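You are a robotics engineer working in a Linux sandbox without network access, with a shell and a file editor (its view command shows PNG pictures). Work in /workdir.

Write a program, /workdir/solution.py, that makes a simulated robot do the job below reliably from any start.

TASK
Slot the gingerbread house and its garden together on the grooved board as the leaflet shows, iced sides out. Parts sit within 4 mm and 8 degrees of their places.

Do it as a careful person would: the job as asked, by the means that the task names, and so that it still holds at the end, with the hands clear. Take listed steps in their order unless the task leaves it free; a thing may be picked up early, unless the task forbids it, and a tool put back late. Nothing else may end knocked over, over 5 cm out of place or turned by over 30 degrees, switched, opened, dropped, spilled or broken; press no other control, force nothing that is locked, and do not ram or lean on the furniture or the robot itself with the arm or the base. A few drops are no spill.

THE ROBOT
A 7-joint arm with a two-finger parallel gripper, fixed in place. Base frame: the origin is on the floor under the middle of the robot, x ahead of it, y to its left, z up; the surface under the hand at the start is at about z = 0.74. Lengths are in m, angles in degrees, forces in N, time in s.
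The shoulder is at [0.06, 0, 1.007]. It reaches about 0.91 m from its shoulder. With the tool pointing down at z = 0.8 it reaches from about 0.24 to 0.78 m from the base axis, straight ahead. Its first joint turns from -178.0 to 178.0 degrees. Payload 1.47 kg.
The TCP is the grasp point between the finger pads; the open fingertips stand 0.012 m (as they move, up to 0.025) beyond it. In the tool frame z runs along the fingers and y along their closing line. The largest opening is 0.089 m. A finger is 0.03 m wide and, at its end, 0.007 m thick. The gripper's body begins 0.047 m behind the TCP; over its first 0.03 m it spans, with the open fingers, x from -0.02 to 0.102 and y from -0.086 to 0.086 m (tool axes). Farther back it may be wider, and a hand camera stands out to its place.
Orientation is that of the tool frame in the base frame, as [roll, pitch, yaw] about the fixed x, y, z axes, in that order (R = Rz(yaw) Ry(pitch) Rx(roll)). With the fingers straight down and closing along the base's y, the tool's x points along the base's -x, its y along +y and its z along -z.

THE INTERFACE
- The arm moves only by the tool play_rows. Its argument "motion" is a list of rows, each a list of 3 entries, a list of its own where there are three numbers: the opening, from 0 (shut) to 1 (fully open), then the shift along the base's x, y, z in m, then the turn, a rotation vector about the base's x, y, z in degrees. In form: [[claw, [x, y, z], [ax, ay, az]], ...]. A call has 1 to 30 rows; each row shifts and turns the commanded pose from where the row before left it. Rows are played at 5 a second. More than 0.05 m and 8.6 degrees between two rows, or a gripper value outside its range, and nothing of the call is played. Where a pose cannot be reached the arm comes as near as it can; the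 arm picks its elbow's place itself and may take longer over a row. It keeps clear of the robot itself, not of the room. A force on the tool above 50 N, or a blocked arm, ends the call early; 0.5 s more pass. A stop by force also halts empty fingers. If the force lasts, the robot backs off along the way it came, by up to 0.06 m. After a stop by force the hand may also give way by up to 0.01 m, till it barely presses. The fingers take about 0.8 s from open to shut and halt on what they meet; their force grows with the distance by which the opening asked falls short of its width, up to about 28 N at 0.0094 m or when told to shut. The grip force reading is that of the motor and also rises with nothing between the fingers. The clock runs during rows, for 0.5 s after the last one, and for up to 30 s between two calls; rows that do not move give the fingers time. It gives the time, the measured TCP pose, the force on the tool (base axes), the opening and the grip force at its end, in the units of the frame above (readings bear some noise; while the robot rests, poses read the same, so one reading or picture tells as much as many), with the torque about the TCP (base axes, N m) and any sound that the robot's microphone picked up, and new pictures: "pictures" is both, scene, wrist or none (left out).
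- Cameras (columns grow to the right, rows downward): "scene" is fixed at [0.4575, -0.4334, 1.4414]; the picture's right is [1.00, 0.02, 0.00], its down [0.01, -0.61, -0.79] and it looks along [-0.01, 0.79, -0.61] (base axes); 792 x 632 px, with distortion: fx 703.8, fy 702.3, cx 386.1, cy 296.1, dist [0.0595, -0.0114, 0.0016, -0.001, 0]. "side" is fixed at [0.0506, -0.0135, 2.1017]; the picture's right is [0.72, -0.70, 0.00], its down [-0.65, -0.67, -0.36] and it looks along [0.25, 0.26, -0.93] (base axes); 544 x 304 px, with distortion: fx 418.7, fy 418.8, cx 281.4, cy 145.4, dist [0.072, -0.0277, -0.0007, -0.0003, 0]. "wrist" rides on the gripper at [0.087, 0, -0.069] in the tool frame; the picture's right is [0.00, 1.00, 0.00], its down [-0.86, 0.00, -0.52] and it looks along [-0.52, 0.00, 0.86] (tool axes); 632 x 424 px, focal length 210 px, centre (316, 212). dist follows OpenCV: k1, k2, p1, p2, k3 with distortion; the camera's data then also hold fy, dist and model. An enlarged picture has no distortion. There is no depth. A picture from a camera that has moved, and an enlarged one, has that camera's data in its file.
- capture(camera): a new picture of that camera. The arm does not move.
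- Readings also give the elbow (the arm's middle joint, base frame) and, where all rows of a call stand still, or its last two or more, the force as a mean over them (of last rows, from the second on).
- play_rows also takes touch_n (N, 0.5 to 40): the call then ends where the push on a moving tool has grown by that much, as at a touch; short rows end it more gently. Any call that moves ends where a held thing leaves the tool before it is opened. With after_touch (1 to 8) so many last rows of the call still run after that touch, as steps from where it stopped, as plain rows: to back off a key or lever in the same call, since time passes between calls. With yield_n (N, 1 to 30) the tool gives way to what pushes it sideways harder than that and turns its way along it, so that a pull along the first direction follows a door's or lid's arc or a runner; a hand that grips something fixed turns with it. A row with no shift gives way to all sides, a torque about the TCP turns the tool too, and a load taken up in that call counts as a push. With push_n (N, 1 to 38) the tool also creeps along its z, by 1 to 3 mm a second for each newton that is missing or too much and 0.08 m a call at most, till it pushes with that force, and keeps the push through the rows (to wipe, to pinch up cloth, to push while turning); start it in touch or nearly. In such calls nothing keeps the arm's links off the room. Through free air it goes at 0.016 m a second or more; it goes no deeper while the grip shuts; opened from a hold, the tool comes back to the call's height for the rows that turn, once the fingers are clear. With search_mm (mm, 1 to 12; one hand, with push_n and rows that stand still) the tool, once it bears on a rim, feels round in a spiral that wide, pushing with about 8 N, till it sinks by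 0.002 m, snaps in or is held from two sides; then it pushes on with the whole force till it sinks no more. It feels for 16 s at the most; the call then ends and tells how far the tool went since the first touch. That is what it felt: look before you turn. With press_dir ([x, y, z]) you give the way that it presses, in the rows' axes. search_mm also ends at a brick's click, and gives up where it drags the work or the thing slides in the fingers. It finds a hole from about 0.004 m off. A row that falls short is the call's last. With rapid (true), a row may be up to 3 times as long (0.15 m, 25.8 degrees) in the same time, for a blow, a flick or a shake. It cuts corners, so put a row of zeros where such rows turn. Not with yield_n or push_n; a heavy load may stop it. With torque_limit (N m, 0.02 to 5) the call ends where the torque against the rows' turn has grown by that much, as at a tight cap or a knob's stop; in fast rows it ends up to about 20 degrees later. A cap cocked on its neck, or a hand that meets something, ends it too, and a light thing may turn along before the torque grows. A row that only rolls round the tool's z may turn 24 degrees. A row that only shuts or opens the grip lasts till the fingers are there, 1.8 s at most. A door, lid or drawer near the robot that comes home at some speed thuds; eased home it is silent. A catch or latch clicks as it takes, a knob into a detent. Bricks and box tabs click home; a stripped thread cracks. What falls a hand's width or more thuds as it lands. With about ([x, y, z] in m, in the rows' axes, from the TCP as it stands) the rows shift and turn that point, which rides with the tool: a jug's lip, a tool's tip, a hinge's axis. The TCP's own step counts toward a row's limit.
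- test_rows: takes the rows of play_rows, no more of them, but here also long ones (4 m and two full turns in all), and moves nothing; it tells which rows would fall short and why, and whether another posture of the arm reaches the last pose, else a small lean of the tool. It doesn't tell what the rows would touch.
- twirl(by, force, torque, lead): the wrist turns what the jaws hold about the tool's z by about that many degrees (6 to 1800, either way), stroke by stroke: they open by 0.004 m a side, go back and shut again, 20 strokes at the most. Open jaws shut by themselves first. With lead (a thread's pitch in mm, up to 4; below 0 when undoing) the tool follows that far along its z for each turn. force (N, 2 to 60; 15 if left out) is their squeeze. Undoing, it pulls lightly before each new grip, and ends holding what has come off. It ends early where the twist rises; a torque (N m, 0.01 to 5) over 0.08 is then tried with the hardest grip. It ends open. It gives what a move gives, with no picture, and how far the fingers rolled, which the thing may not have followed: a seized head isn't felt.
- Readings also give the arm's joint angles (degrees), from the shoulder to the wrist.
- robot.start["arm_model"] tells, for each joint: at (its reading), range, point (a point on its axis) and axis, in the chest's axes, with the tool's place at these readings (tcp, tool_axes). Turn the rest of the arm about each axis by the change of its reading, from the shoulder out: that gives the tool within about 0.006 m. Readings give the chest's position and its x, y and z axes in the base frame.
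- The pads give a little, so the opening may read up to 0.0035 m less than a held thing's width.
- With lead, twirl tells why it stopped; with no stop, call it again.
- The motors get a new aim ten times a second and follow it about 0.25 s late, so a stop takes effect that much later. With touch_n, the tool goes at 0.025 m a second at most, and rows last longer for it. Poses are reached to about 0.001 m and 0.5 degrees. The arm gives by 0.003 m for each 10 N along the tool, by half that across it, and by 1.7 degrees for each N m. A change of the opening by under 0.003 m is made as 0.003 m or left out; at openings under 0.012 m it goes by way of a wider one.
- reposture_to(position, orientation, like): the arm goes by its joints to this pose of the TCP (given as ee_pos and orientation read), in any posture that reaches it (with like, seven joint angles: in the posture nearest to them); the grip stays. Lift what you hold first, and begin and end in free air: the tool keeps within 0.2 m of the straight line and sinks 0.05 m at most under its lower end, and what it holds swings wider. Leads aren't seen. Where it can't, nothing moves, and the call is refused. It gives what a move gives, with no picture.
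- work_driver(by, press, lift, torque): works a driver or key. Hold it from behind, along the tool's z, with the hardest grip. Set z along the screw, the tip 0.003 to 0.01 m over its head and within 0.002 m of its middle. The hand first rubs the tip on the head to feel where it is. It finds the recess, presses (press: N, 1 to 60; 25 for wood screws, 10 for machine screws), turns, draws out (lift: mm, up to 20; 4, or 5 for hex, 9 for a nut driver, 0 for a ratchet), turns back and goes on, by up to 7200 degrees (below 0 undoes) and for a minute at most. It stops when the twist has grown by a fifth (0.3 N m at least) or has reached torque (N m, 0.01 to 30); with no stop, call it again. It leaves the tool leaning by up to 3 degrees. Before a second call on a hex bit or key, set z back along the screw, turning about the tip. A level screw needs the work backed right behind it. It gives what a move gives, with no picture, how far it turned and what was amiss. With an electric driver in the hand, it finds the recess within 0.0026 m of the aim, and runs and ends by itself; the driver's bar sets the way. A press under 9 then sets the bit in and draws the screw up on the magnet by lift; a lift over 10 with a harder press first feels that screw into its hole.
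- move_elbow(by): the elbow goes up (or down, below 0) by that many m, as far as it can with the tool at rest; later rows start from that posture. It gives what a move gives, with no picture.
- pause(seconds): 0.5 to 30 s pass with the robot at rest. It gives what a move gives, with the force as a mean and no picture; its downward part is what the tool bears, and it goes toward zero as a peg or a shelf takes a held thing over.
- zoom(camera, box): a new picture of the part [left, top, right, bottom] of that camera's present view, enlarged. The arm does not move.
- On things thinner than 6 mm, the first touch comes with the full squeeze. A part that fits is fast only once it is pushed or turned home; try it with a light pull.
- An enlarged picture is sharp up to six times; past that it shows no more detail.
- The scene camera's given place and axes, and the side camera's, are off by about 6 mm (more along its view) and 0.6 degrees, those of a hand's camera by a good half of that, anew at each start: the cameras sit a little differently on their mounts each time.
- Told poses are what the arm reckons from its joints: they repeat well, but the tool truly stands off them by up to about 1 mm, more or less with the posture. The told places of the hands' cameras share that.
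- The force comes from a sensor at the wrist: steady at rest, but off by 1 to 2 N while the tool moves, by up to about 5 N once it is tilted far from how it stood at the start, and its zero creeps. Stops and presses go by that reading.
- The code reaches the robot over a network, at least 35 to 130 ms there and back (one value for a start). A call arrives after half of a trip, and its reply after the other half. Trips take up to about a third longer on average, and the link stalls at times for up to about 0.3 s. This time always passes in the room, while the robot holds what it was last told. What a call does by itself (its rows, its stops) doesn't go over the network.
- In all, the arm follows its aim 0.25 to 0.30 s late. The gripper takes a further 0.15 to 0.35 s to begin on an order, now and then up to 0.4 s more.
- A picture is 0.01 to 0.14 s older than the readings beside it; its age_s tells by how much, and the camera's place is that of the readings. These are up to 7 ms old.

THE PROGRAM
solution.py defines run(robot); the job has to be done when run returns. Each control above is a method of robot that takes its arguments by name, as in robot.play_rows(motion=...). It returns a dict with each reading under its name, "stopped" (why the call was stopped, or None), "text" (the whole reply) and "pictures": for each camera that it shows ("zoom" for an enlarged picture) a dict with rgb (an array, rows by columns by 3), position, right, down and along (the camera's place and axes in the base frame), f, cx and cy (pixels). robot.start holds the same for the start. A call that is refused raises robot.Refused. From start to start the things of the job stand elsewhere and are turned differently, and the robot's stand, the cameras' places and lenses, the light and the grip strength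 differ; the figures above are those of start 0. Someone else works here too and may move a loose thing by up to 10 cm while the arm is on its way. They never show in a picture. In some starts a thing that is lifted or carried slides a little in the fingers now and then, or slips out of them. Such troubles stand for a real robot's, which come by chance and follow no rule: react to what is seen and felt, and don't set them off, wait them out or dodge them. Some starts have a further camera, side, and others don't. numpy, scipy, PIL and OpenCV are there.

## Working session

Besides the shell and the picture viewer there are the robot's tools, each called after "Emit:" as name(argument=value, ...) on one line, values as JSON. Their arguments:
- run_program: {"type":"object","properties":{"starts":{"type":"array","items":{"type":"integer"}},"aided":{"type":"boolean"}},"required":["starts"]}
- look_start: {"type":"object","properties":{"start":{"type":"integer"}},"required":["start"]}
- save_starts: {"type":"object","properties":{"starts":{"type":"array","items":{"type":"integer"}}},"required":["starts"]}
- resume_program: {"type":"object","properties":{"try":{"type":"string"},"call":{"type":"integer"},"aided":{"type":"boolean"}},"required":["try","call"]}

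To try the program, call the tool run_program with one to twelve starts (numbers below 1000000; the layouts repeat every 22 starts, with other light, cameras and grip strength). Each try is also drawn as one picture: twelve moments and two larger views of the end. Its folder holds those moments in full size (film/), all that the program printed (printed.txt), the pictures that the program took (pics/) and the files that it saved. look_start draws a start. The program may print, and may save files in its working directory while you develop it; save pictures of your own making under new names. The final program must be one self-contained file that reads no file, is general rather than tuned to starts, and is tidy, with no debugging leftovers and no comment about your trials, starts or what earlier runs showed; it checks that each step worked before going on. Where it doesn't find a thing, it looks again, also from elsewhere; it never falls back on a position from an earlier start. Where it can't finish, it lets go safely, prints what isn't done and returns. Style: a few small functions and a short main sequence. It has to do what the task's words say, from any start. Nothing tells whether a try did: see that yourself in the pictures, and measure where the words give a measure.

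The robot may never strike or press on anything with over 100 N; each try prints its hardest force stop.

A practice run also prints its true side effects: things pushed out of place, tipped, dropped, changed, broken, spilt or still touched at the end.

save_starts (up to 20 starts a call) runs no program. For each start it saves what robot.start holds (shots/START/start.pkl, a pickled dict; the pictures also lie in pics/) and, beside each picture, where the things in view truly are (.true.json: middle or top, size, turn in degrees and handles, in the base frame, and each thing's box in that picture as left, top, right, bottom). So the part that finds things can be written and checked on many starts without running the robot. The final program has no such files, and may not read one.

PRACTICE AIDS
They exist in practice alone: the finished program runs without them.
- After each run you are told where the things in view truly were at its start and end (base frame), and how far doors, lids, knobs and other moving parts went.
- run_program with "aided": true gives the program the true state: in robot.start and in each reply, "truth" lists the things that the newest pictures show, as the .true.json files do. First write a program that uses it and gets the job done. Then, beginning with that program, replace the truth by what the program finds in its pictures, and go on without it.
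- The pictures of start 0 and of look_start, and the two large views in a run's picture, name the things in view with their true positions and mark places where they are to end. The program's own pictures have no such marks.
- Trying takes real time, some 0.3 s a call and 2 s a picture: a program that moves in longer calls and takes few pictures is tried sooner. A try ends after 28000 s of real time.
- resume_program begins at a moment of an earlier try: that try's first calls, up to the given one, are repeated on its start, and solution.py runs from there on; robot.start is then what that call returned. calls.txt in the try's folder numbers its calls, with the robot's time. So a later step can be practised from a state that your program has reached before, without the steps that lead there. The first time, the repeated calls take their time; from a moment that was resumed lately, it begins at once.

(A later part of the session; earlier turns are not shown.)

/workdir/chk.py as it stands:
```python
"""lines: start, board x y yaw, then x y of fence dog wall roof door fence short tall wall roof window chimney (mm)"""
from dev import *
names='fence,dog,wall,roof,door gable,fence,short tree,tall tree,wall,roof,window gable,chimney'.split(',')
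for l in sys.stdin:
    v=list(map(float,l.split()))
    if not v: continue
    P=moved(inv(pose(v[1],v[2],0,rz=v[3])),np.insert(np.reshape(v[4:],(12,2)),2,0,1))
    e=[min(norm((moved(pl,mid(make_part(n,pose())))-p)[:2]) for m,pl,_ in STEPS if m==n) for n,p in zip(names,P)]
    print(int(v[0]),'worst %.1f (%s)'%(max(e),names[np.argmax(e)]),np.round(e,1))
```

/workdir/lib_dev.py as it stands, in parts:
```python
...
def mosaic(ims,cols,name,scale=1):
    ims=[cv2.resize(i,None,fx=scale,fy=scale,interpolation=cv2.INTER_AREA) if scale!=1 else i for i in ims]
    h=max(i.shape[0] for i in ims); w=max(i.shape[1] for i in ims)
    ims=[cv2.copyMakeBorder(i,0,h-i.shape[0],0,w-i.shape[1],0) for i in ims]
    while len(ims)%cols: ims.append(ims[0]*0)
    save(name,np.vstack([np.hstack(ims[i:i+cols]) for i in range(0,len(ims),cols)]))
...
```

```bash
cd /workdir; cat runs/058_start19/dev.log
```

```text
  no touch n=2 [0.0 -0.0 57.0 -0.0 -0.0 0.0]
  touch n=3 [-1.0 -0.3 38.9 0.0 0.4 0.0]
  pressed [-2.0 -0.2 38.0 -0.1 1.0 0.0]
  no touch n=6 [-2.6 -0.0 40.4 0.0 -0.5 0.0]
  touch n=7 [-3.3 -0.0 39.9 0.0 -0.4 0.0]
  pressed [-4.7 -0.2 39.0 -0.0 0.1 0.0]
  no touch n=10 [6.3 0.3 41.5 0.0 -0.4 0.0]
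  touch n=11 [5.5 0.6 32.6 0.0 -0.4 0.0]
  pressed [5.0 0.4 32.3 -0.1 -0.1 -0.0]
seat True
true-est [-7.4 0.7 -84.5] yaw -0 tilt 0
```

```bash
cd /workdir; cat src/*.py > solution.py; cp solution.py final_059.py; ls runs | sed 's/.*start//' | sort -n | uniq | tr '\n' ' '; python3 -c "import solution"
```

```text
0 1 2 3 4 5 6 7 8 9 10 11 12 13 14 15 16 17 18 19 20 21 22 24 25 26 29 30 31 32 33 34 35 36 37 38 44 45 46 47 48 49 50 51 52 53 54 66 67 68 69 70 71 
```

Emit:
run_program(starts=[41,55,56,57,58,59], aided=false)

```text
start 41: the program ran to its end; ended at 722 s after 324 calls; force stops 0; side effects: none; picture: runs/059_start41/film.png
truly, at the start (base frame, m): grooved board middle [0.455, -0.104, 0.749], turned 167.0 degrees; gingerbread fence middle [0.368, 0.29, 0.767], turned -97.0 degrees; gingerbread dog middle [0.424, 0.283, 0.778], turned -97.0 degrees; gingerbread wall middle [0.48, 0.277, 0.787], turned -97.0 degrees; gingerbread roof middle [0.536, 0.271, 0.79], turned -97.0 degrees; gingerbread door gable middle [0.592, 0.264, 0.815], turned -97.0 degrees; gingerbread fence middle [0.332, -0.362, 0.767], turned -87.0 degrees; gingerbread short tree middle [0.385, -0.36, 0.781], turned -87.0 degrees; gingerbread tall tree middle [0.438, -0.357, 0.797], turned -87.0 degrees; gingerbread wall middle [0.491, -0.354, 0.787], turned -87.0 degrees; gingerbread roof middle [0.544, -0.351, 0.79], turned -87.0 degrees; gingerbread window gable middle [0.597, -0.349, 0.815], turned -87.0 degrees; gingerbread chimney middle [0.479, 0.453, 0.762], turned 163.0 degrees; cooling rack middle [0.48, 0.277, 0.75], turned -97.0 degrees
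truly, at the end (base frame, m): grooved board middle [0.455, -0.104, 0.749], turned 167.0 degrees; gingerbread fence middle [0.577, -0.051, 0.769], turned 167.0 degrees; gingerbread dog middle [0.369, -0.032, 0.78], turned 166.0 degrees; gingerbread wall middle [0.535, -0.148, 0.789], turned 77.0 degrees; gingerbread roof middle [0.527, -0.147, 0.855], turned 77.0 degrees; gingerbread door gable middle [0.504, -0.098, 0.817], turned 167.0 degrees; gingerbread fence middle [0.46, -0.023, 0.769], turned -14.0 degrees; gingerbread short tree middle [0.35, -0.125, 0.783], turned -14.0 degrees; gingerbread tall tree middle [0.35, -0.125, 0.799], turned 77.0 degrees; gingerbread wall middle [0.452, -0.13, 0.789], turned -103.0 degrees; gingerbread roof middle [0.461, -0.132, 0.855], turned -103.0 degrees; gingerbread window gable middle [0.484, -0.18, 0.817], turned -13.0 degrees; gingerbread chimney middle [0.488, -0.163, 0.902], turned -13.0 degrees; cooling rack middle [0.464, -0.356, 0.75], turned -87.0 degrees

start 55: the program ran to its end; ended at 950 s after 381 calls; force stops 0; side effects: none; picture: runs/059_start55/film.png
truly, at the start (base frame, m): grooved board middle [0.48, -0.245, 0.749], turned -166.0 degrees; gingerbread fence middle [0.34, 0.035, 0.767], turned -95.0 degrees; gingerbread dog middle [0.396, 0.03, 0.778], turned -95.0 degrees; gingerbread wall middle [0.452, 0.026, 0.787], turned -95.0 degrees; gingerbread roof middle [0.508, 0.021, 0.79], turned -95.0 degrees; gingerbread door gable middle [0.564, 0.017, 0.815], turned -95.0 degrees; gingerbread fence middle [0.319, -0.507, 0.767], turned -89.0 degrees; gingerbread short tree middle [0.372, -0.506, 0.781], turned -89.0 degrees; gingerbread tall tree middle [0.425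, -0.505, 0.797], turned -89.0 degrees; gingerbread wall middle [0.478, -0.504, 0.787], turned -89.0 degrees; gingerbread roof middle [0.531, -0.503, 0.79], turned -89.0 degrees; gingerbread window gable middle [0.584, -0.502, 0.815], turned -89.0 degrees; gingerbread chimney middle [0.46, 0.268, 0.762], turned 101.0 degrees; cooling rack middle [0.451, -0.505, 0.75], turned -89.0 degrees
truly, at the end (base frame, m): grooved board middle [0.48, -0.245, 0.749], turned -166.0 degrees; gingerbread fence middle [0.564, -0.143, 0.769], turned 13.0 degrees; gingerbread dog middle [0.369, -0.22, 0.78], turned -166.0 degrees; gingerbread wall middle [0.571, -0.248, 0.789], turned 104.0 degrees; gingerbread roof middle [0.563, -0.251, 0.855], turned 104.0 degrees; gingerbread door gable middle [0.519, -0.217, 0.817], turned -166.0 degrees; gingerbread fence middle [0.447, -0.171, 0.769], turned 14.0 degrees; gingerbread short tree middle [0.396, -0.313, 0.783], turned 14.0 degrees; gingerbread tall tree middle [0.396, -0.314, 0.799], turned -76.0 degrees; gingerbread wall middle [0.489, -0.269, 0.789], turned -76.0 degrees; gingerbread roof middle [0.496, -0.268, 0.855], turned -76.0 degrees; gingerbread window gable middle [0.539, -0.299, 0.817], turned 14.0 degrees; gingerbread chimney middle [0.535, -0.283, 0.902], turned 14.0 degrees; cooling rack middle [0.452, 0.027, 0.75], turned -94.0 degrees; cooling rack middle [0.451, -0.505, 0.75], turned -89.0 degrees
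Looking for the roof: it slipped out of the fingers.
Looking for the chimney: it slipped out of the fingers.

start 56: the program ran to its end; ended at 649 s after 282 calls; force stops 0; side effects: none; picture: runs/059_start56/film.png
truly, at the start (base frame, m): grooved board middle [0.498, 0.261, 0.749], turned -17.0 degrees; gingerbread fence middle [0.19, 0.397, 0.767], turned -49.0 degrees; gingerbread dog middle [0.233, 0.433, 0.778], turned -49.0 degrees; gingerbread wall middle [0.275, 0.471, 0.787], turned -49.0 degrees; gingerbread roof middle [0.318, 0.508, 0.79], turned -49.0 degrees; gingerbread door gable middle [0.36, 0.545, 0.815], turned -49.0 degrees; gingerbread fence middle [0.652, -0.037, 0.767], turned -41.0 degrees; gingerbread short tree middle [0.687, 0.003, 0.781], turned -41.0 degrees; gingerbread tall tree middle [0.722, 0.043, 0.797], turned -41.0 degrees; gingerbread wall middle [0.757, 0.083, 0.787], turned -41.0 degrees; gingerbread roof middle [0.792, 0.123, 0.79], turned -41.0 degrees; gingerbread window gable middle [0.827, 0.163, 0.815], turned -41.0 degrees; gingerbread chimney middle [0.148, 0.479, 0.762], turned -135.0 degrees; cooling rack middle [0.74, 0.063, 0.75], turned -41.0 degrees
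truly, at the end (base frame, m): grooved board middle [0.498, 0.261, 0.749], turned -17.0 degrees; gingerbread fence middle [0.375, 0.216, 0.769], turned -18.0 degrees; gingerbread dog middle [0.581, 0.182, 0.78], turned -18.0 degrees; gingerbread wall middle [0.423, 0.311, 0.789], turned -107.0 degrees; gingerbread roof middle [0.431, 0.31, 0.855], turned -107.0 degrees; gingerbread door gable middle [0.451, 0.258, 0.817], turned -17.0 degrees; gingerbread fence middle [0.49, 0.18, 0.769], turned -17.0 degrees; gingerbread short tree middle [0.606, 0.275, 0.783], turned -17.0 degrees; gingerbread tall tree middle [0.607, 0.276, 0.799], turned 72.0 degrees; gingerbread wall middle [0.504, 0.286, 0.789], turned 73.0 degrees; gingerbread roof middle [0.497, 0.289, 0.855], turned 73.0 degrees; gingerbread window gable middle [0.476, 0.339, 0.817], turned 163.0 degrees; gingerbread chimney middle [0.471, 0.323, 0.902], turned -17.0 degrees; cooling rack middle [0.275, 0.471, 0.75], turned -49.0 degrees

start 57: the program ran to its end; ended at 941 s after 394 calls; force stops 0; side effects: none; picture: runs/059_start57/film.png
truly, at the start (base frame, m): grooved board middle [0.449, 0.23, 0.749], turned -41.0 degrees; gingerbread fence middle [0.18, 0.396, 0.767], turned -20.0 degrees; gingerbread dog middle [0.2, 0.448, 0.778], turned -20.0 degrees; gingerbread wall middle [0.218, 0.502, 0.787], turned -20.0 degrees; gingerbread roof middle [0.237, 0.555, 0.79], turned -20.0 degrees; gingerbread door gable middle [0.256, 0.607, 0.815], turned -20.0 degrees; gingerbread fence middle [0.599, -0.037, 0.767], turned -35.0 degrees; gingerbread short tree middle [0.629, 0.006, 0.781], turned -35.0 degrees; gingerbread tall tree middle [0.659, 0.05, 0.797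], turned -35.0 degrees; gingerbread wall middle [0.689, 0.094, 0.787], turned -35.0 degrees; gingerbread roof middle [0.72, 0.137, 0.79], turned -35.0 degrees; gingerbread window gable middle [0.75, 0.181, 0.815], turned -35.0 degrees; gingerbread chimney middle [0.097, 0.6, 0.762], turned -100.0 degrees; cooling rack middle [0.674, 0.072, 0.75], turned -35.0 degrees
truly, at the end (base frame, m): grooved board middle [0.449, 0.23, 0.749], turned -41.0 degrees; gingerbread fence middle [0.317, 0.239, 0.769], turned 139.0 degrees; gingerbread dog middle [0.493, 0.125, 0.78], turned -41.0 degrees; gingerbread wall middle [0.401, 0.307, 0.789], turned -131.0 degrees; gingerbread roof middle [0.406, 0.302, 0.855], turned -131.0 degrees; gingerbread door gable middle [0.404, 0.248, 0.817], turned -41.0 degrees; gingerbread fence middle [0.408, 0.159, 0.769], turned 139.0 degrees; gingerbread short tree middle [0.554, 0.199, 0.783], turned -41.0 degrees; gingerbread tall tree middle [0.553, 0.2, 0.799], turned 49.0 degrees; gingerbread wall middle [0.465, 0.251, 0.789], turned 49.0 degrees; gingerbread roof middle [0.458, 0.258, 0.855], turned 49.0 degrees; gingerbread window gable middle [0.46, 0.311, 0.817], turned 139.0 degrees; gingerbread chimney middle [0.449, 0.299, 0.901], turned -41.0 degrees; cooling rack middle [0.675, 0.072, 0.75], turned -35.0 degrees; cooling rack middle [0.218, 0.502, 0.75], turned -19.0 degrees
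Looking for the roof: it slipped out of the fingers.
Looking for the fence: it slipped out of the fingers.

start 58: the program ran to its end; ended at 731 s after 312 calls; force stops 0; side effects: none; picture: runs/059_start58/film.png
truly, at the start (base frame, m): grooved board middle [0.49, 0.241, 0.749], turned -81.0 degrees; gingerbread fence middle [0.264, 0.377, 0.767], turned -26.0 degrees; gingerbread dog middle [0.289, 0.428, 0.778], turned -26.0 degrees; gingerbread wall middle [0.313, 0.479, 0.787], turned -26.0 degrees; gingerbread roof middle [0.337, 0.529, 0.79], turned -26.0 degrees; gingerbread door gable middle [0.361, 0.58, 0.815], turned -26.0 degrees; gingerbread fence middle [0.604, -0.101, 0.767], turned -38.0 degrees; gingerbread short tree middle [0.637, -0.059, 0.781], turned -38.0 degrees; gingerbread tall tree middle [0.67, -0.018, 0.797], turned -38.0 degrees; gingerbread wall middle [0.703, 0.024, 0.787], turned -38.0 degrees; gingerbread roof middle [0.736, 0.065, 0.79], turned -38.0 degrees; gingerbread window gable middle [0.769, 0.107, 0.815], turned -38.0 degrees; gingerbread chimney middle [0.168, 0.614, 0.762], turned 20.0 degrees; cooling rack middle [0.313, 0.479, 0.75], turned -26.0 degrees; leaflet middle [0.698, 0.529, 0.873], turned -45.0 degrees; cooling rack middle [0.687, 0.003, 0.75], turned -38.0 degrees
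truly, at the end (base frame, m): grooved board middle [0.49, 0.241, 0.749], turned -81.0 degrees; gingerbread fence middle [0.395, 0.333, 0.769], turned -81.0 degrees; gingerbread dog middle [0.458, 0.132, 0.78], turned -80.0 degrees; gingerbread wall middle [0.502, 0.331, 0.789], turned -171.0 degrees; gingerbread roof middle [0.504, 0.324, 0.855], turned -171.0 degrees; gingerbread door gable middle [0.467, 0.283, 0.817], turned -81.0 degrees; gingerbread fence middle [0.415, 0.212, 0.769], turned -81.0 degrees; gingerbread short tree middle [0.551, 0.152, 0.783], turned 99.0 degrees; gingerbread tall tree middle [0.552, 0.151, 0.799], turned 9.0 degrees; gingerbread wall middle [0.514, 0.248, 0.789], turned 9.0 degrees; gingerbread roof middle [0.515, 0.256, 0.855], turned 9.0 degrees; gingerbread window gable middle [0.55, 0.296, 0.817], turned 98.0 degrees; gingerbread chimney middle [0.534, 0.294, 0.901], turned -81.0 degrees; cooling rack middle [0.313, 0.479, 0.75], turned -26.0 degrees
Looking for the roof: it slipped out of the fingers.

start 59: the program ran to its end; ended at 659 s after 282 calls; force stops 0; side effects: none; picture: runs/059_start59/film.png
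truly, at the start (base frame, m): grooved board middle [0.452, 0.417, 0.749], turned 48.0 degrees; gingerbread fence middle [0.13, 0.535, 0.767], turned -33.0 degrees; gingerbread dog middle [0.162, 0.582, 0.778], turned -33.0 degrees; gingerbread wall middle [0.192, 0.63, 0.787], turned -33.0 degrees; gingerbread roof middle [0.222, 0.677, 0.79], turned -33.0 degrees; gingerbread door gable middle [0.253, 0.724, 0.815], turned -33.0 degrees; gingerbread fence middle [0.552, 0.15, 0.767], turned -36.0 degrees; gingerbread short tree middle [0.583, 0.193, 0.781], turned -36.0 degrees; gingerbread tall tree middle [0.614, 0.236, 0.797], turned -36.0 degrees; gingerbread wall middle [0.645, 0.279, 0.787], turned -36.0 degrees; gingerbread roof middle [0.676, 0.322, 0.79], turned -36.0 degrees; gingerbread window gable middle [0.707, 0.365, 0.815], turned -36.0 degrees; gingerbread chimney middle [0.288, 0.457, 0.762], turned -51.0 degrees; cooling rack middle [0.629, 0.257, 0.75], turned -36.0 degrees
truly, at the end (base frame, m): grooved board middle [0.452, 0.417, 0.749], turned 48.0 degrees; gingerbread fence middle [0.522, 0.376, 0.769], turned 48.0 degrees; gingerbread dog middle [0.557, 0.459, 0.78], turned 48.0 degrees; gingerbread wall middle [0.376, 0.369, 0.789], turned -42.0 degrees; gingerbread roof middle [0.427, 0.426, 0.855], turned 138.0 degrees; gingerbread door gable middle [0.435, 0.373, 0.817], turned 48.0 degrees; gingerbread fence middle [0.441, 0.286, 0.769], turned 48.0 degrees; gingerbread short tree middle [0.485, 0.521, 0.783], turned 48.0 degrees; gingerbread tall tree middle [0.484, 0.521, 0.799], turned 138.0 degrees; gingerbread wall middle [0.431, 0.432, 0.789], turned 138.0 degrees; gingerbread roof middle [0.381, 0.375, 0.855], turned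 -42.0 degrees; gingerbread window gable middle [0.372, 0.429, 0.817], turned -132.0 degrees; gingerbread chimney middle [0.385, 0.417, 0.902], turned -132.0 degrees; cooling rack middle [0.629, 0.257, 0.75], turned -36.0 degrees
```

```bash
cd /workdir; python3 chk.py <<'E'
41 455 -104 166.6 577 -51 369 -32 535 -148 527 -147 504 -98 460 -23 350 -125 350 -125 452 -130 461 -132 484 -180 488 -163
55 480 -245 -166 564 -143 369 -220 571 -248 563 -251 519 -217 447 -171 396 -313 396 -314 489 -269 496 -268 539 -299 535 -283
56 498 261 -17.4 375 216 581 182 423 311 431 310 451 258 490 180 606 275 607 276 504 286 497 289 476 339 471 323
57 449 230 -41 317 239 493 125 401 307 406 302 404 248 408 159 554 199 553 200 465 251 458 258 460 311 449 299
58 490 241 -81 395 333 458 132 502 331 504 324 467 283 415 212 551 152 552 151 514 248 515 256 550 296 534 294
59 452 417 48 522 376 557 459 376 369 427 426 435 373 441 286 485 521 484 521 431 432 381 375 372 429 385 417
E
```

```text
41 worst 1.7 (roof) [1.4 1.7 1.3 0.9 1.3 1.1 0.8 0.8 1.  1.7 0.8 0.8]
55 worst 1.8 (fence) [1.8 1.2 0.6 0.9 0.8 0.9 0.7 1.6 0.5 1.5 0.9 0.8]
56 worst 2.4 (tall tree) [1.1 1.  0.6 1.8 1.1 1.6 1.1 2.4 1.4 2.1 1.1 1.3]
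57 worst 2.2 (roof) [0.6 0.4 1.6 1.3 1.3 0.8 1.7 0.6 1.9 2.2 1.4 2.1]
58 worst 2.4 (fence) [0.9 1.5 0.9 1.9 0.9 2.4 1.4 2.2 0.3 2.  0.9 1.8]
59 worst 1.5 (fence) [1.5 0.5 0.8 0.9 0.9 0.6 1.4 1.1 0.7 0.5 0.6 0.3]
```

View /workdir/runs/059_start55/film.png

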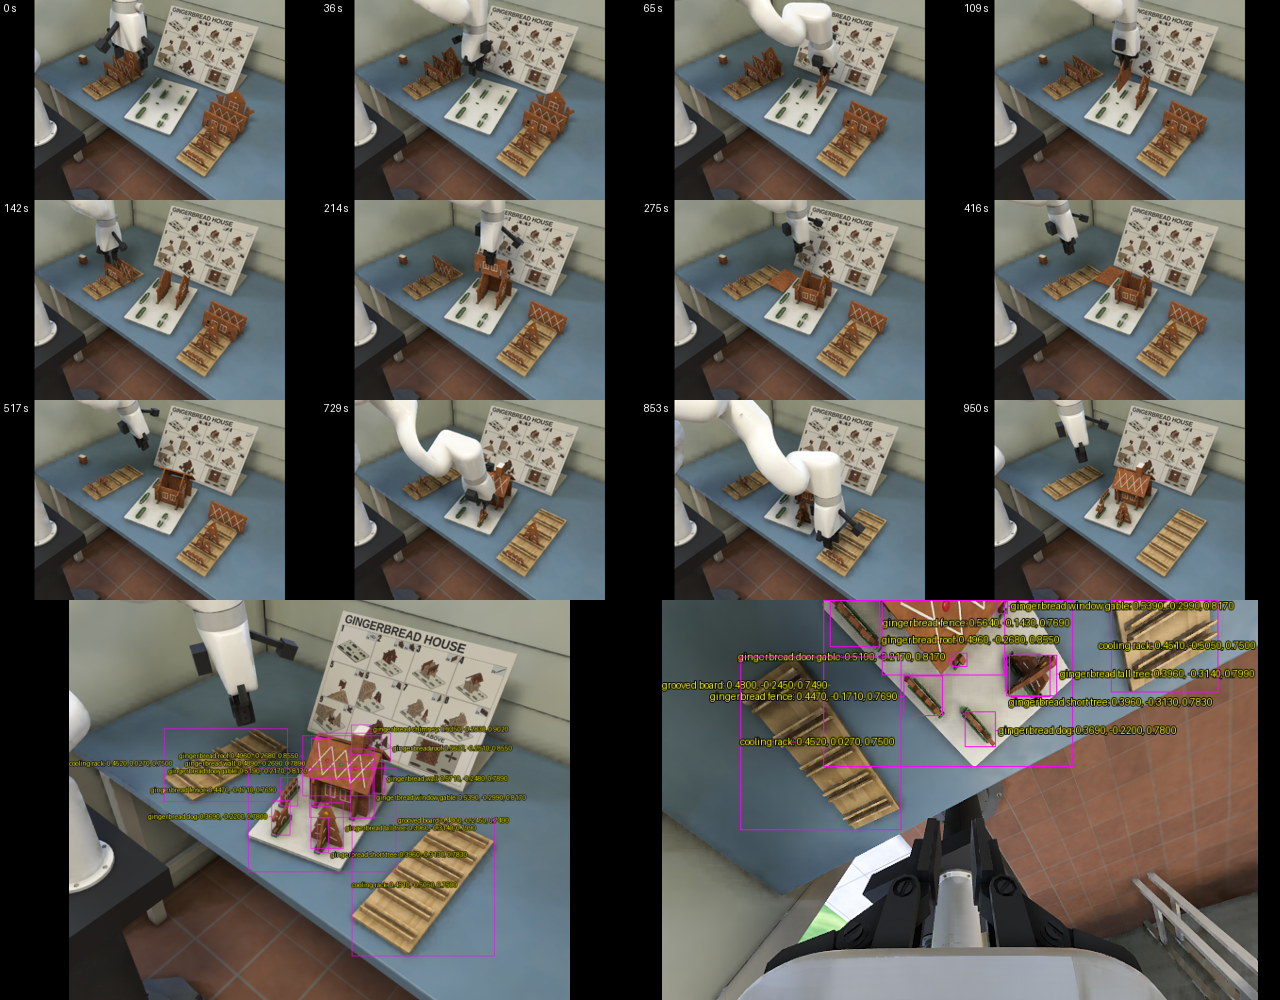

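Emit:
run_program(starts=[60,61,62,65,72,73], aided=false)

```text
start 60: the program ran to its end; ended at 743 s after 321 calls; force stops 0; side effects: none; picture: runs/060_start60/film.png
truly, at the start (base frame, m): grooved board middle [0.477, -0.21, 0.749], turned 168.0 degrees; gingerbread fence middle [0.334, 0.032, 0.767], turned -72.0 degrees; gingerbread dog middle [0.388, 0.048, 0.778], turned -72.0 degrees; gingerbread wall middle [0.441, 0.067, 0.787], turned -72.0 degrees; gingerbread roof middle [0.494, 0.084, 0.79], turned -72.0 degrees; gingerbread door gable middle [0.548, 0.101, 0.815], turned -72.0 degrees; gingerbread fence middle [0.348, -0.498, 0.767], turned -84.0 degrees; gingerbread short tree middle [0.401, -0.493, 0.781], turned -84.0 degrees; gingerbread tall tree middle [0.454, -0.488, 0.797], turned -84.0 degrees; gingerbread wall middle [0.506, -0.483, 0.787], turned -84.0 degrees; gingerbread roof middle [0.559, -0.478, 0.79], turned -84.0 degrees; gingerbread window gable middle [0.612, -0.472, 0.815], turned -84.0 degrees; gingerbread chimney middle [0.441, 0.284, 0.762], turned 57.0 degrees; cooling rack middle [0.48, -0.485, 0.75], turned -84.0 degrees
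truly, at the end (base frame, m): grooved board middle [0.477, -0.21, 0.749], turned 168.0 degrees; gingerbread fence middle [0.598, -0.154, 0.769], turned 168.0 degrees; gingerbread dog middle [0.39, -0.14, 0.78], turned 168.0 degrees; gingerbread wall middle [0.558, -0.252, 0.789], turned 78.0 degrees; gingerbread roof middle [0.55, -0.25, 0.855], turned 78.0 degrees; gingerbread door gable middle [0.526, -0.202, 0.817], turned 168.0 degrees; gingerbread fence middle [0.48, -0.129, 0.769], turned -12.0 degrees; gingerbread short tree middle [0.372, -0.233, 0.783], turned -12.0 degrees; gingerbread tall tree middle [0.371, -0.232, 0.799], turned 78.0 degrees; gingerbread wall middle [0.476, -0.236, 0.789], turned -102.0 degrees; gingerbread roof middle [0.483, -0.237, 0.855], turned -102.0 degrees; gingerbread window gable middle [0.508, -0.286, 0.817], turned -12.0 degrees; gingerbread chimney middle [0.511, -0.269, 0.901], turned 168.0 degrees; cooling rack middle [0.441, 0.066, 0.75], turned -72.0 degrees; cooling rack middle [0.48, -0.485, 0.75], turned -84.0 degrees
Looking for the chimney: it slipped out of the fingers.

start 61: the program ran to its end; ended at 726 s after 320 calls; force stops 0; side effects: none; picture: runs/060_start61/film.png
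truly, at the start (base frame, m): grooved board middle [0.467, 0.265, 0.749], turned -53.0 degrees; gingerbread fence middle [0.203, 0.356, 0.767], turned -44.0 degrees; gingerbread dog middle [0.243, 0.396, 0.778], turned -44.0 degrees; gingerbread wall middle [0.281, 0.437, 0.787], turned -44.0 degrees; gingerbread roof middle [0.32, 0.477, 0.79], turned -44.0 degrees; gingerbread door gable middle [0.359, 0.518, 0.815], turned -44.0 degrees; gingerbread fence middle [0.612, -0.035, 0.767], turned -37.0 degrees; gingerbread short tree middle [0.644, 0.007, 0.781], turned -37.0 degrees; gingerbread tall tree middle [0.677, 0.049, 0.797], turned -37.0 degrees; gingerbread wall middle [0.709, 0.091, 0.787], turned -37.0 degrees; gingerbread roof middle [0.741, 0.133, 0.79], turned -37.0 degrees; gingerbread window gable middle [0.773, 0.175, 0.815], turned -37.0 degrees; gingerbread chimney middle [0.274, 0.601, 0.762], turned -58.0 degrees; cooling rack middle [0.693, 0.07, 0.75], turned -37.0 degrees
truly, at the end (base frame, m): grooved board middle [0.467, 0.265, 0.749], turned -53.0 degrees; gingerbread fence middle [0.339, 0.301, 0.769], turned -53.0 degrees; gingerbread dog middle [0.489, 0.153, 0.78], turned -53.0 degrees; gingerbread wall middle [0.434, 0.349, 0.789], turned -143.0 degrees; gingerbread roof middle [0.441, 0.343, 0.855], turned -143.0 degrees; gingerbread door gable middle [0.427, 0.29, 0.817], turned -53.0 degrees; gingerbread fence middle [0.413, 0.204, 0.769], turned 127.0 degrees; gingerbread short tree middle [0.563, 0.214, 0.783], turned -53.0 degrees; gingerbread tall tree middle [0.563, 0.214, 0.799], turned 37.0 degrees; gingerbread wall middle [0.486, 0.283, 0.789], turned 37.0 degrees; gingerbread roof middle [0.481, 0.288, 0.855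], turned 37.0 degrees; gingerbread window gable middle [0.494, 0.341, 0.817], turned 127.0 degrees; gingerbread chimney middle [0.481, 0.332, 0.901], turned -53.0 degrees; cooling rack middle [0.281, 0.437, 0.75], turned -44.0 degrees

start 62: the program ran to its end; ended at 724 s after 308 calls; force stops 0; side effects: none; picture: runs/060_start62/film.png
truly, at the start (base frame, m): grooved board middle [0.486, 0.339, 0.749], turned -134.0 degrees; gingerbread fence middle [0.165, 0.483, 0.767], turned -39.0 degrees; gingerbread dog middle [0.202, 0.526, 0.778], turned -39.0 degrees; gingerbread wall middle [0.237, 0.57, 0.787], turned -39.0 degrees; gingerbread roof middle [0.272, 0.614, 0.79], turned -39.0 degrees; gingerbread door gable middle [0.308, 0.657, 0.815], turned -39.0 degrees; gingerbread fence middle [0.595, 0.059, 0.767], turned -54.0 degrees; gingerbread short tree middle [0.638, 0.091, 0.781], turned -54.0 degrees; gingerbread tall tree middle [0.681, 0.122, 0.797], turned -54.0 degrees; gingerbread wall middle [0.724, 0.153, 0.787], turned -54.0 degrees; gingerbread roof middle [0.766, 0.185, 0.79], turned -54.0 degrees; gingerbread window gable middle [0.809, 0.216, 0.815], turned -54.0 degrees; gingerbread chimney middle [0.323, 0.489, 0.762], turned -59.0 degrees; cooling rack middle [0.702, 0.138, 0.75], turned -54.0 degrees
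truly, at the end (base frame, m): grooved board middle [0.486, 0.339, 0.749], turned -134.0 degrees; gingerbread fence middle [0.5, 0.471, 0.769], turned 46.0 degrees; gingerbread dog middle [0.38, 0.301, 0.78], turned -133.0 degrees; gingerbread wall middle [0.564, 0.385, 0.789], turned 136.0 degrees; gingerbread roof middle [0.558, 0.378, 0.855], turned 137.0 degrees; gingerbread door gable middle [0.503, 0.383, 0.817], turned -134.0 degrees; gingerbread fence middle [0.418, 0.384, 0.769], turned -133.0 degrees; gingerbread short tree middle [0.451, 0.237, 0.783], turned -134.0 degrees; gingerbread tall tree middle [0.451, 0.236, 0.799], turned 136.0 degrees; gingerbread wall middle [0.505, 0.324, 0.789], turned -43.0 degrees; gingerbread roof middle [0.512, 0.329, 0.855], turned -43.0 degrees; gingerbread window gable middle [0.565, 0.325, 0.817], turned 46.0 degrees; gingerbread chimney middle [0.553, 0.336, 0.901], turned -133.0 degrees

start 65: the program ran to its end; ended at 910 s after 380 calls; force stops 0; side effects: none; picture: runs/060_start65/film.png
truly, at the start (base frame, m): grooved board middle [0.517, 0.249, 0.749], turned 143.0 degrees; gingerbread fence middle [0.271, 0.384, 0.767], turned -32.0 degrees; gingerbread dog middle [0.301, 0.432, 0.778], turned -32.0 degrees; gingerbread wall middle [0.33, 0.48, 0.787], turned -32.0 degrees; gingerbread roof middle [0.36, 0.527, 0.79], turned -32.0 degrees; gingerbread door gable middle [0.39, 0.575, 0.815], turned -32.0 degrees; gingerbread fence middle [0.661, -0.029, 0.767], turned -48.0 degrees; gingerbread short tree middle [0.7, 0.007, 0.781], turned -48.0 degrees; gingerbread tall tree middle [0.739, 0.042, 0.797], turned -48.0 degrees; gingerbread wall middle [0.779, 0.078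, 0.787], turned -48.0 degrees; gingerbread roof middle [0.818, 0.114, 0.79], turned -48.0 degrees; gingerbread window gable middle [0.857, 0.149, 0.815], turned -48.0 degrees; gingerbread chimney middle [0.603, 0.387, 0.762], turned 44.0 degrees; cooling rack middle [0.33, 0.48, 0.75], turned -32.0 degrees
truly, at the end (base frame, m): grooved board middle [0.516, 0.249, 0.749], turned 143.0 degrees; gingerbread fence middle [0.648, 0.25, 0.769], turned 143.0 degrees; gingerbread dog middle [0.465, 0.349, 0.78], turned 143.0 degrees; gingerbread wall middle [0.573, 0.178, 0.789], turned 53.0 degrees; gingerbread roof middle [0.566, 0.183, 0.855], turned 53.0 degrees; gingerbread door gable middle [0.563, 0.236, 0.817], turned 143.0 degrees; gingerbread fence middle [0.552, 0.321, 0.769], turned -36.0 degrees; gingerbread short tree middle [0.411, 0.27, 0.783], turned -37.0 degrees; gingerbread tall tree middle [0.412, 0.271, 0.799], turned -126.0 degrees; gingerbread wall middle [0.505, 0.228, 0.789], turned -127.0 degrees; gingerbread roof middle [0.511, 0.223, 0.855], turned -127.0 degrees; gingerbread window gable middle [0.513, 0.169, 0.817], turned -37.0 degrees; gingerbread chimney middle [0.522, 0.181, 0.901], turned 143.0 degrees; cooling rack middle [0.33, 0.479, 0.75], turned -32.0 degrees
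Looking for the window gable: it slipped out of the fingers.

start 72: the program ran to its end; ended at 679 s after 282 calls; force stops 0; side effects: none; picture: runs/060_start72/film.png
truly, at the start (base frame, m): grooved board middle [0.436, 0.378, 0.749], turned 155.0 degrees; gingerbread fence middle [0.112, 0.5, 0.767], turned -56.0 degrees; gingerbread dog middle [0.159, 0.53, 0.778], turned -56.0 degrees; gingerbread wall middle [0.206, 0.562, 0.787], turned -56.0 degrees; gingerbread roof middle [0.253, 0.593, 0.79], turned -56.0 degrees; gingerbread door gable middle [0.3, 0.624, 0.815], turned -56.0 degrees; gingerbread fence middle [0.536, 0.063, 0.767], turned -47.0 degrees; gingerbread short tree middle [0.574, 0.1, 0.781], turned -47.0 degrees; gingerbread tall tree middle [0.613, 0.136, 0.797], turned -47.0 degrees; gingerbread wall middle [0.651, 0.173, 0.787], turned -47.0 degrees; gingerbread roof middle [0.69, 0.209, 0.79], turned -47.0 degrees; gingerbread window gable middle [0.729, 0.245, 0.815], turned -47.0 degrees; gingerbread chimney middle [0.123, 0.713, 0.762], turned -93.0 degrees; cooling rack middle [0.632, 0.154, 0.75], turned -47.0 degrees
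truly, at the end (base frame, m): grooved board middle [0.436, 0.378, 0.749], turned 155.0 degrees; gingerbread fence middle [0.457, 0.457, 0.769], turned 155.0 degrees; gingerbread dog middle [0.366, 0.466, 0.78], turned 155.0 degrees; gingerbread wall middle [0.505, 0.32, 0.789], turned 65.0 degrees; gingerbread roof middle [0.498, 0.323, 0.855], turned 65.0 degrees; gingerbread door gable middle [0.485, 0.375, 0.817], turned 155.0 degrees; gingerbread fence middle [0.565, 0.406, 0.769], turned 155.0 degrees; gingerbread short tree middle [0.328, 0.38, 0.783], turned 155.0 degrees; gingerbread tall tree middle [0.329, 0.381, 0.799], turned 65.0 degrees; gingerbread wall middle [0.428, 0.355, 0.789], turned -115.0 degrees; gingerbread roof middle [0.436, 0.352, 0.855], turned -115.0 degrees; gingerbread window gable middle [0.449, 0.299, 0.817], turned -25.0 degrees; gingerbread chimney middle [0.457, 0.314, 0.901], turned 155.0 degrees; cooling rack middle [0.206, 0.562, 0.75], turned -56.0 degrees; cooling rack middle [0.632, 0.154, 0.75], turned -47.0 degrees

start 73: the program ran to its end; ended at 692 s after 297 calls; force stops 0; side effects: none; picture: runs/060_start73/film.png
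truly, at the start (base frame, m): grooved board middle [0.517, 0.13, 0.749], turned 51.0 degrees; gingerbread fence middle [0.399, 0.398, 0.767], turned -71.0 degrees; gingerbread dog middle [0.453, 0.416, 0.778], turned -71.0 degrees; gingerbread wall middle [0.505, 0.435, 0.787], turned -71.0 degrees; gingerbread roof middle [0.558, 0.454, 0.79], turned -71.0 degrees; gingerbread door gable middle [0.611, 0.473, 0.815], turned -71.0 degrees; gingerbread fence middle [0.477, -0.197, 0.767], turned -88.0 degrees; gingerbread short tree middle [0.53, -0.195, 0.781], turned -88.0 degrees; gingerbread tall tree middle [0.582, -0.193, 0.797], turned -88.0 degrees; gingerbread wall middle [0.635, -0.192, 0.787], turned -88.0 degrees; gingerbread roof middle [0.688, -0.19, 0.79], turned -88.0 degrees; gingerbread window gable middle [0.741, -0.189, 0.815], turned -88.0 degrees; gingerbread chimney middle [0.407, 0.595, 0.762], turned 150.0 degrees; cooling rack middle [0.505, 0.435, 0.75], turned -71.0 degrees
truly, at the end (base frame, m): grooved board middle [0.517, 0.13, 0.749], turned 51.0 degrees; gingerbread fence middle [0.589, 0.092, 0.769], turned 51.0 degrees; gingerbread dog middle [0.62, 0.178, 0.78], turned 51.0 degrees; gingerbread wall middle [0.496, 0.144, 0.789], turned 141.0 degrees; gingerbread roof middle [0.491, 0.137, 0.855], turned 141.0 degrees; gingerbread door gable middle [0.503, 0.084, 0.817], turned 51.0 degrees; gingerbread fence middle [0.514, -0.002, 0.769], turned 51.0 degrees; gingerbread short tree middle [0.544, 0.235, 0.783], turned 51.0 degrees; gingerbread tall tree middle [0.544, 0.234, 0.799], turned -38.0 degrees; gingerbread wall middle [0.444, 0.077, 0.789], turned -39.0 degrees; gingerbread roof middle [0.448, 0.083, 0.855],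 turned -39.0 degrees; gingerbread window gable middle [0.437, 0.136, 0.817], turned -129.0 degrees; gingerbread chimney middle [0.45, 0.125, 0.902], turned 51.0 degrees
```

```bash
cd /workdir; python3 chk.py <<'E'
60 477 -210 168 598 -154 390 -140 558 -252 550 -250 526 -202 480 -129 372 -233 371 -232 476 -236 483 -237 508 -286 511 -269
61 467 265 -53 339 301 489 153 434 349 441 343 427 290 413 204 563 214 563 214 486 283 481 288 494 341 481 332
62 486 339 -133.6 500 471 380 301 564 385 558 378 503 383 418 384 451 237 451 236 505 324 512 329 565 325 553 336
65 516 249 143.2 648 250 465 349 573 178 566 183 563 236 552 321 411 270 412 271 505 228 511 223 513 169 522 181
72 436 378 155 457 457 366 466 505 320 498 323 485 375 565 406 328 380 329 381 428 355 436 352 449 299 457 314
73 517 130 51 589 92 620 178 496 144 491 137 503 84 514 -2 544 235 544 234 444 77 448 83 437 136 450 125
E
cmp solution.py final_059.py && echo same
python3 - <<'E'
from dev import *
ims=[]
for d in sorted(glob.glob('runs/059_*')+glob.glob('runs/060_*')):
    f=sorted(glob.glob(d+'/pics/*_wrist.png'),key=lambda f:int(f.split('/')[-1].split('_')[0]))[-4]
    im=cv2.imread(f)[:,:,::-1].copy(); cv2.putText(im,d[-7:],(5,25),0,0.8,(255,255,0),2); ims.append(cv2.resize(im[:300,90:540],None,fx=1,fy=1) if 0 else im[:330])
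mosaic(ims,3,'v')
E
```

```text
60 worst 2.4 (dog) [1.7 2.4 1.2 1.2 1.6 1.1 0.7 1.8 1.6 0.6 1.4 0.8]
61 worst 1.7 (roof) [1.  0.7 0.8 1.7 1.  1.2 1.1 1.1 1.  0.9 0.6 1.5]
62 worst 1.7 (door gable) [0.9 1.5 0.3 1.3 1.7 0.7 0.  1.  1.2 0.7 0.7 1.1]
65 worst 2.6 (wall) [0.2 1.3 2.6 2.2 0.9 1.  1.7 1.6 1.8 1.4 1.3 1. ]
72 worst 2.5 (tall tree) [0.8 1.4 1.6 1.4 1.2 0.1 1.4 2.5 0.9 1.4 0.9 1.4]
73 worst 1.6 (wall) [0.8 0.2 0.7 0.4 1.2 0.9 0.6 0.6 1.6 1.3 1.3 1.5]
same
```

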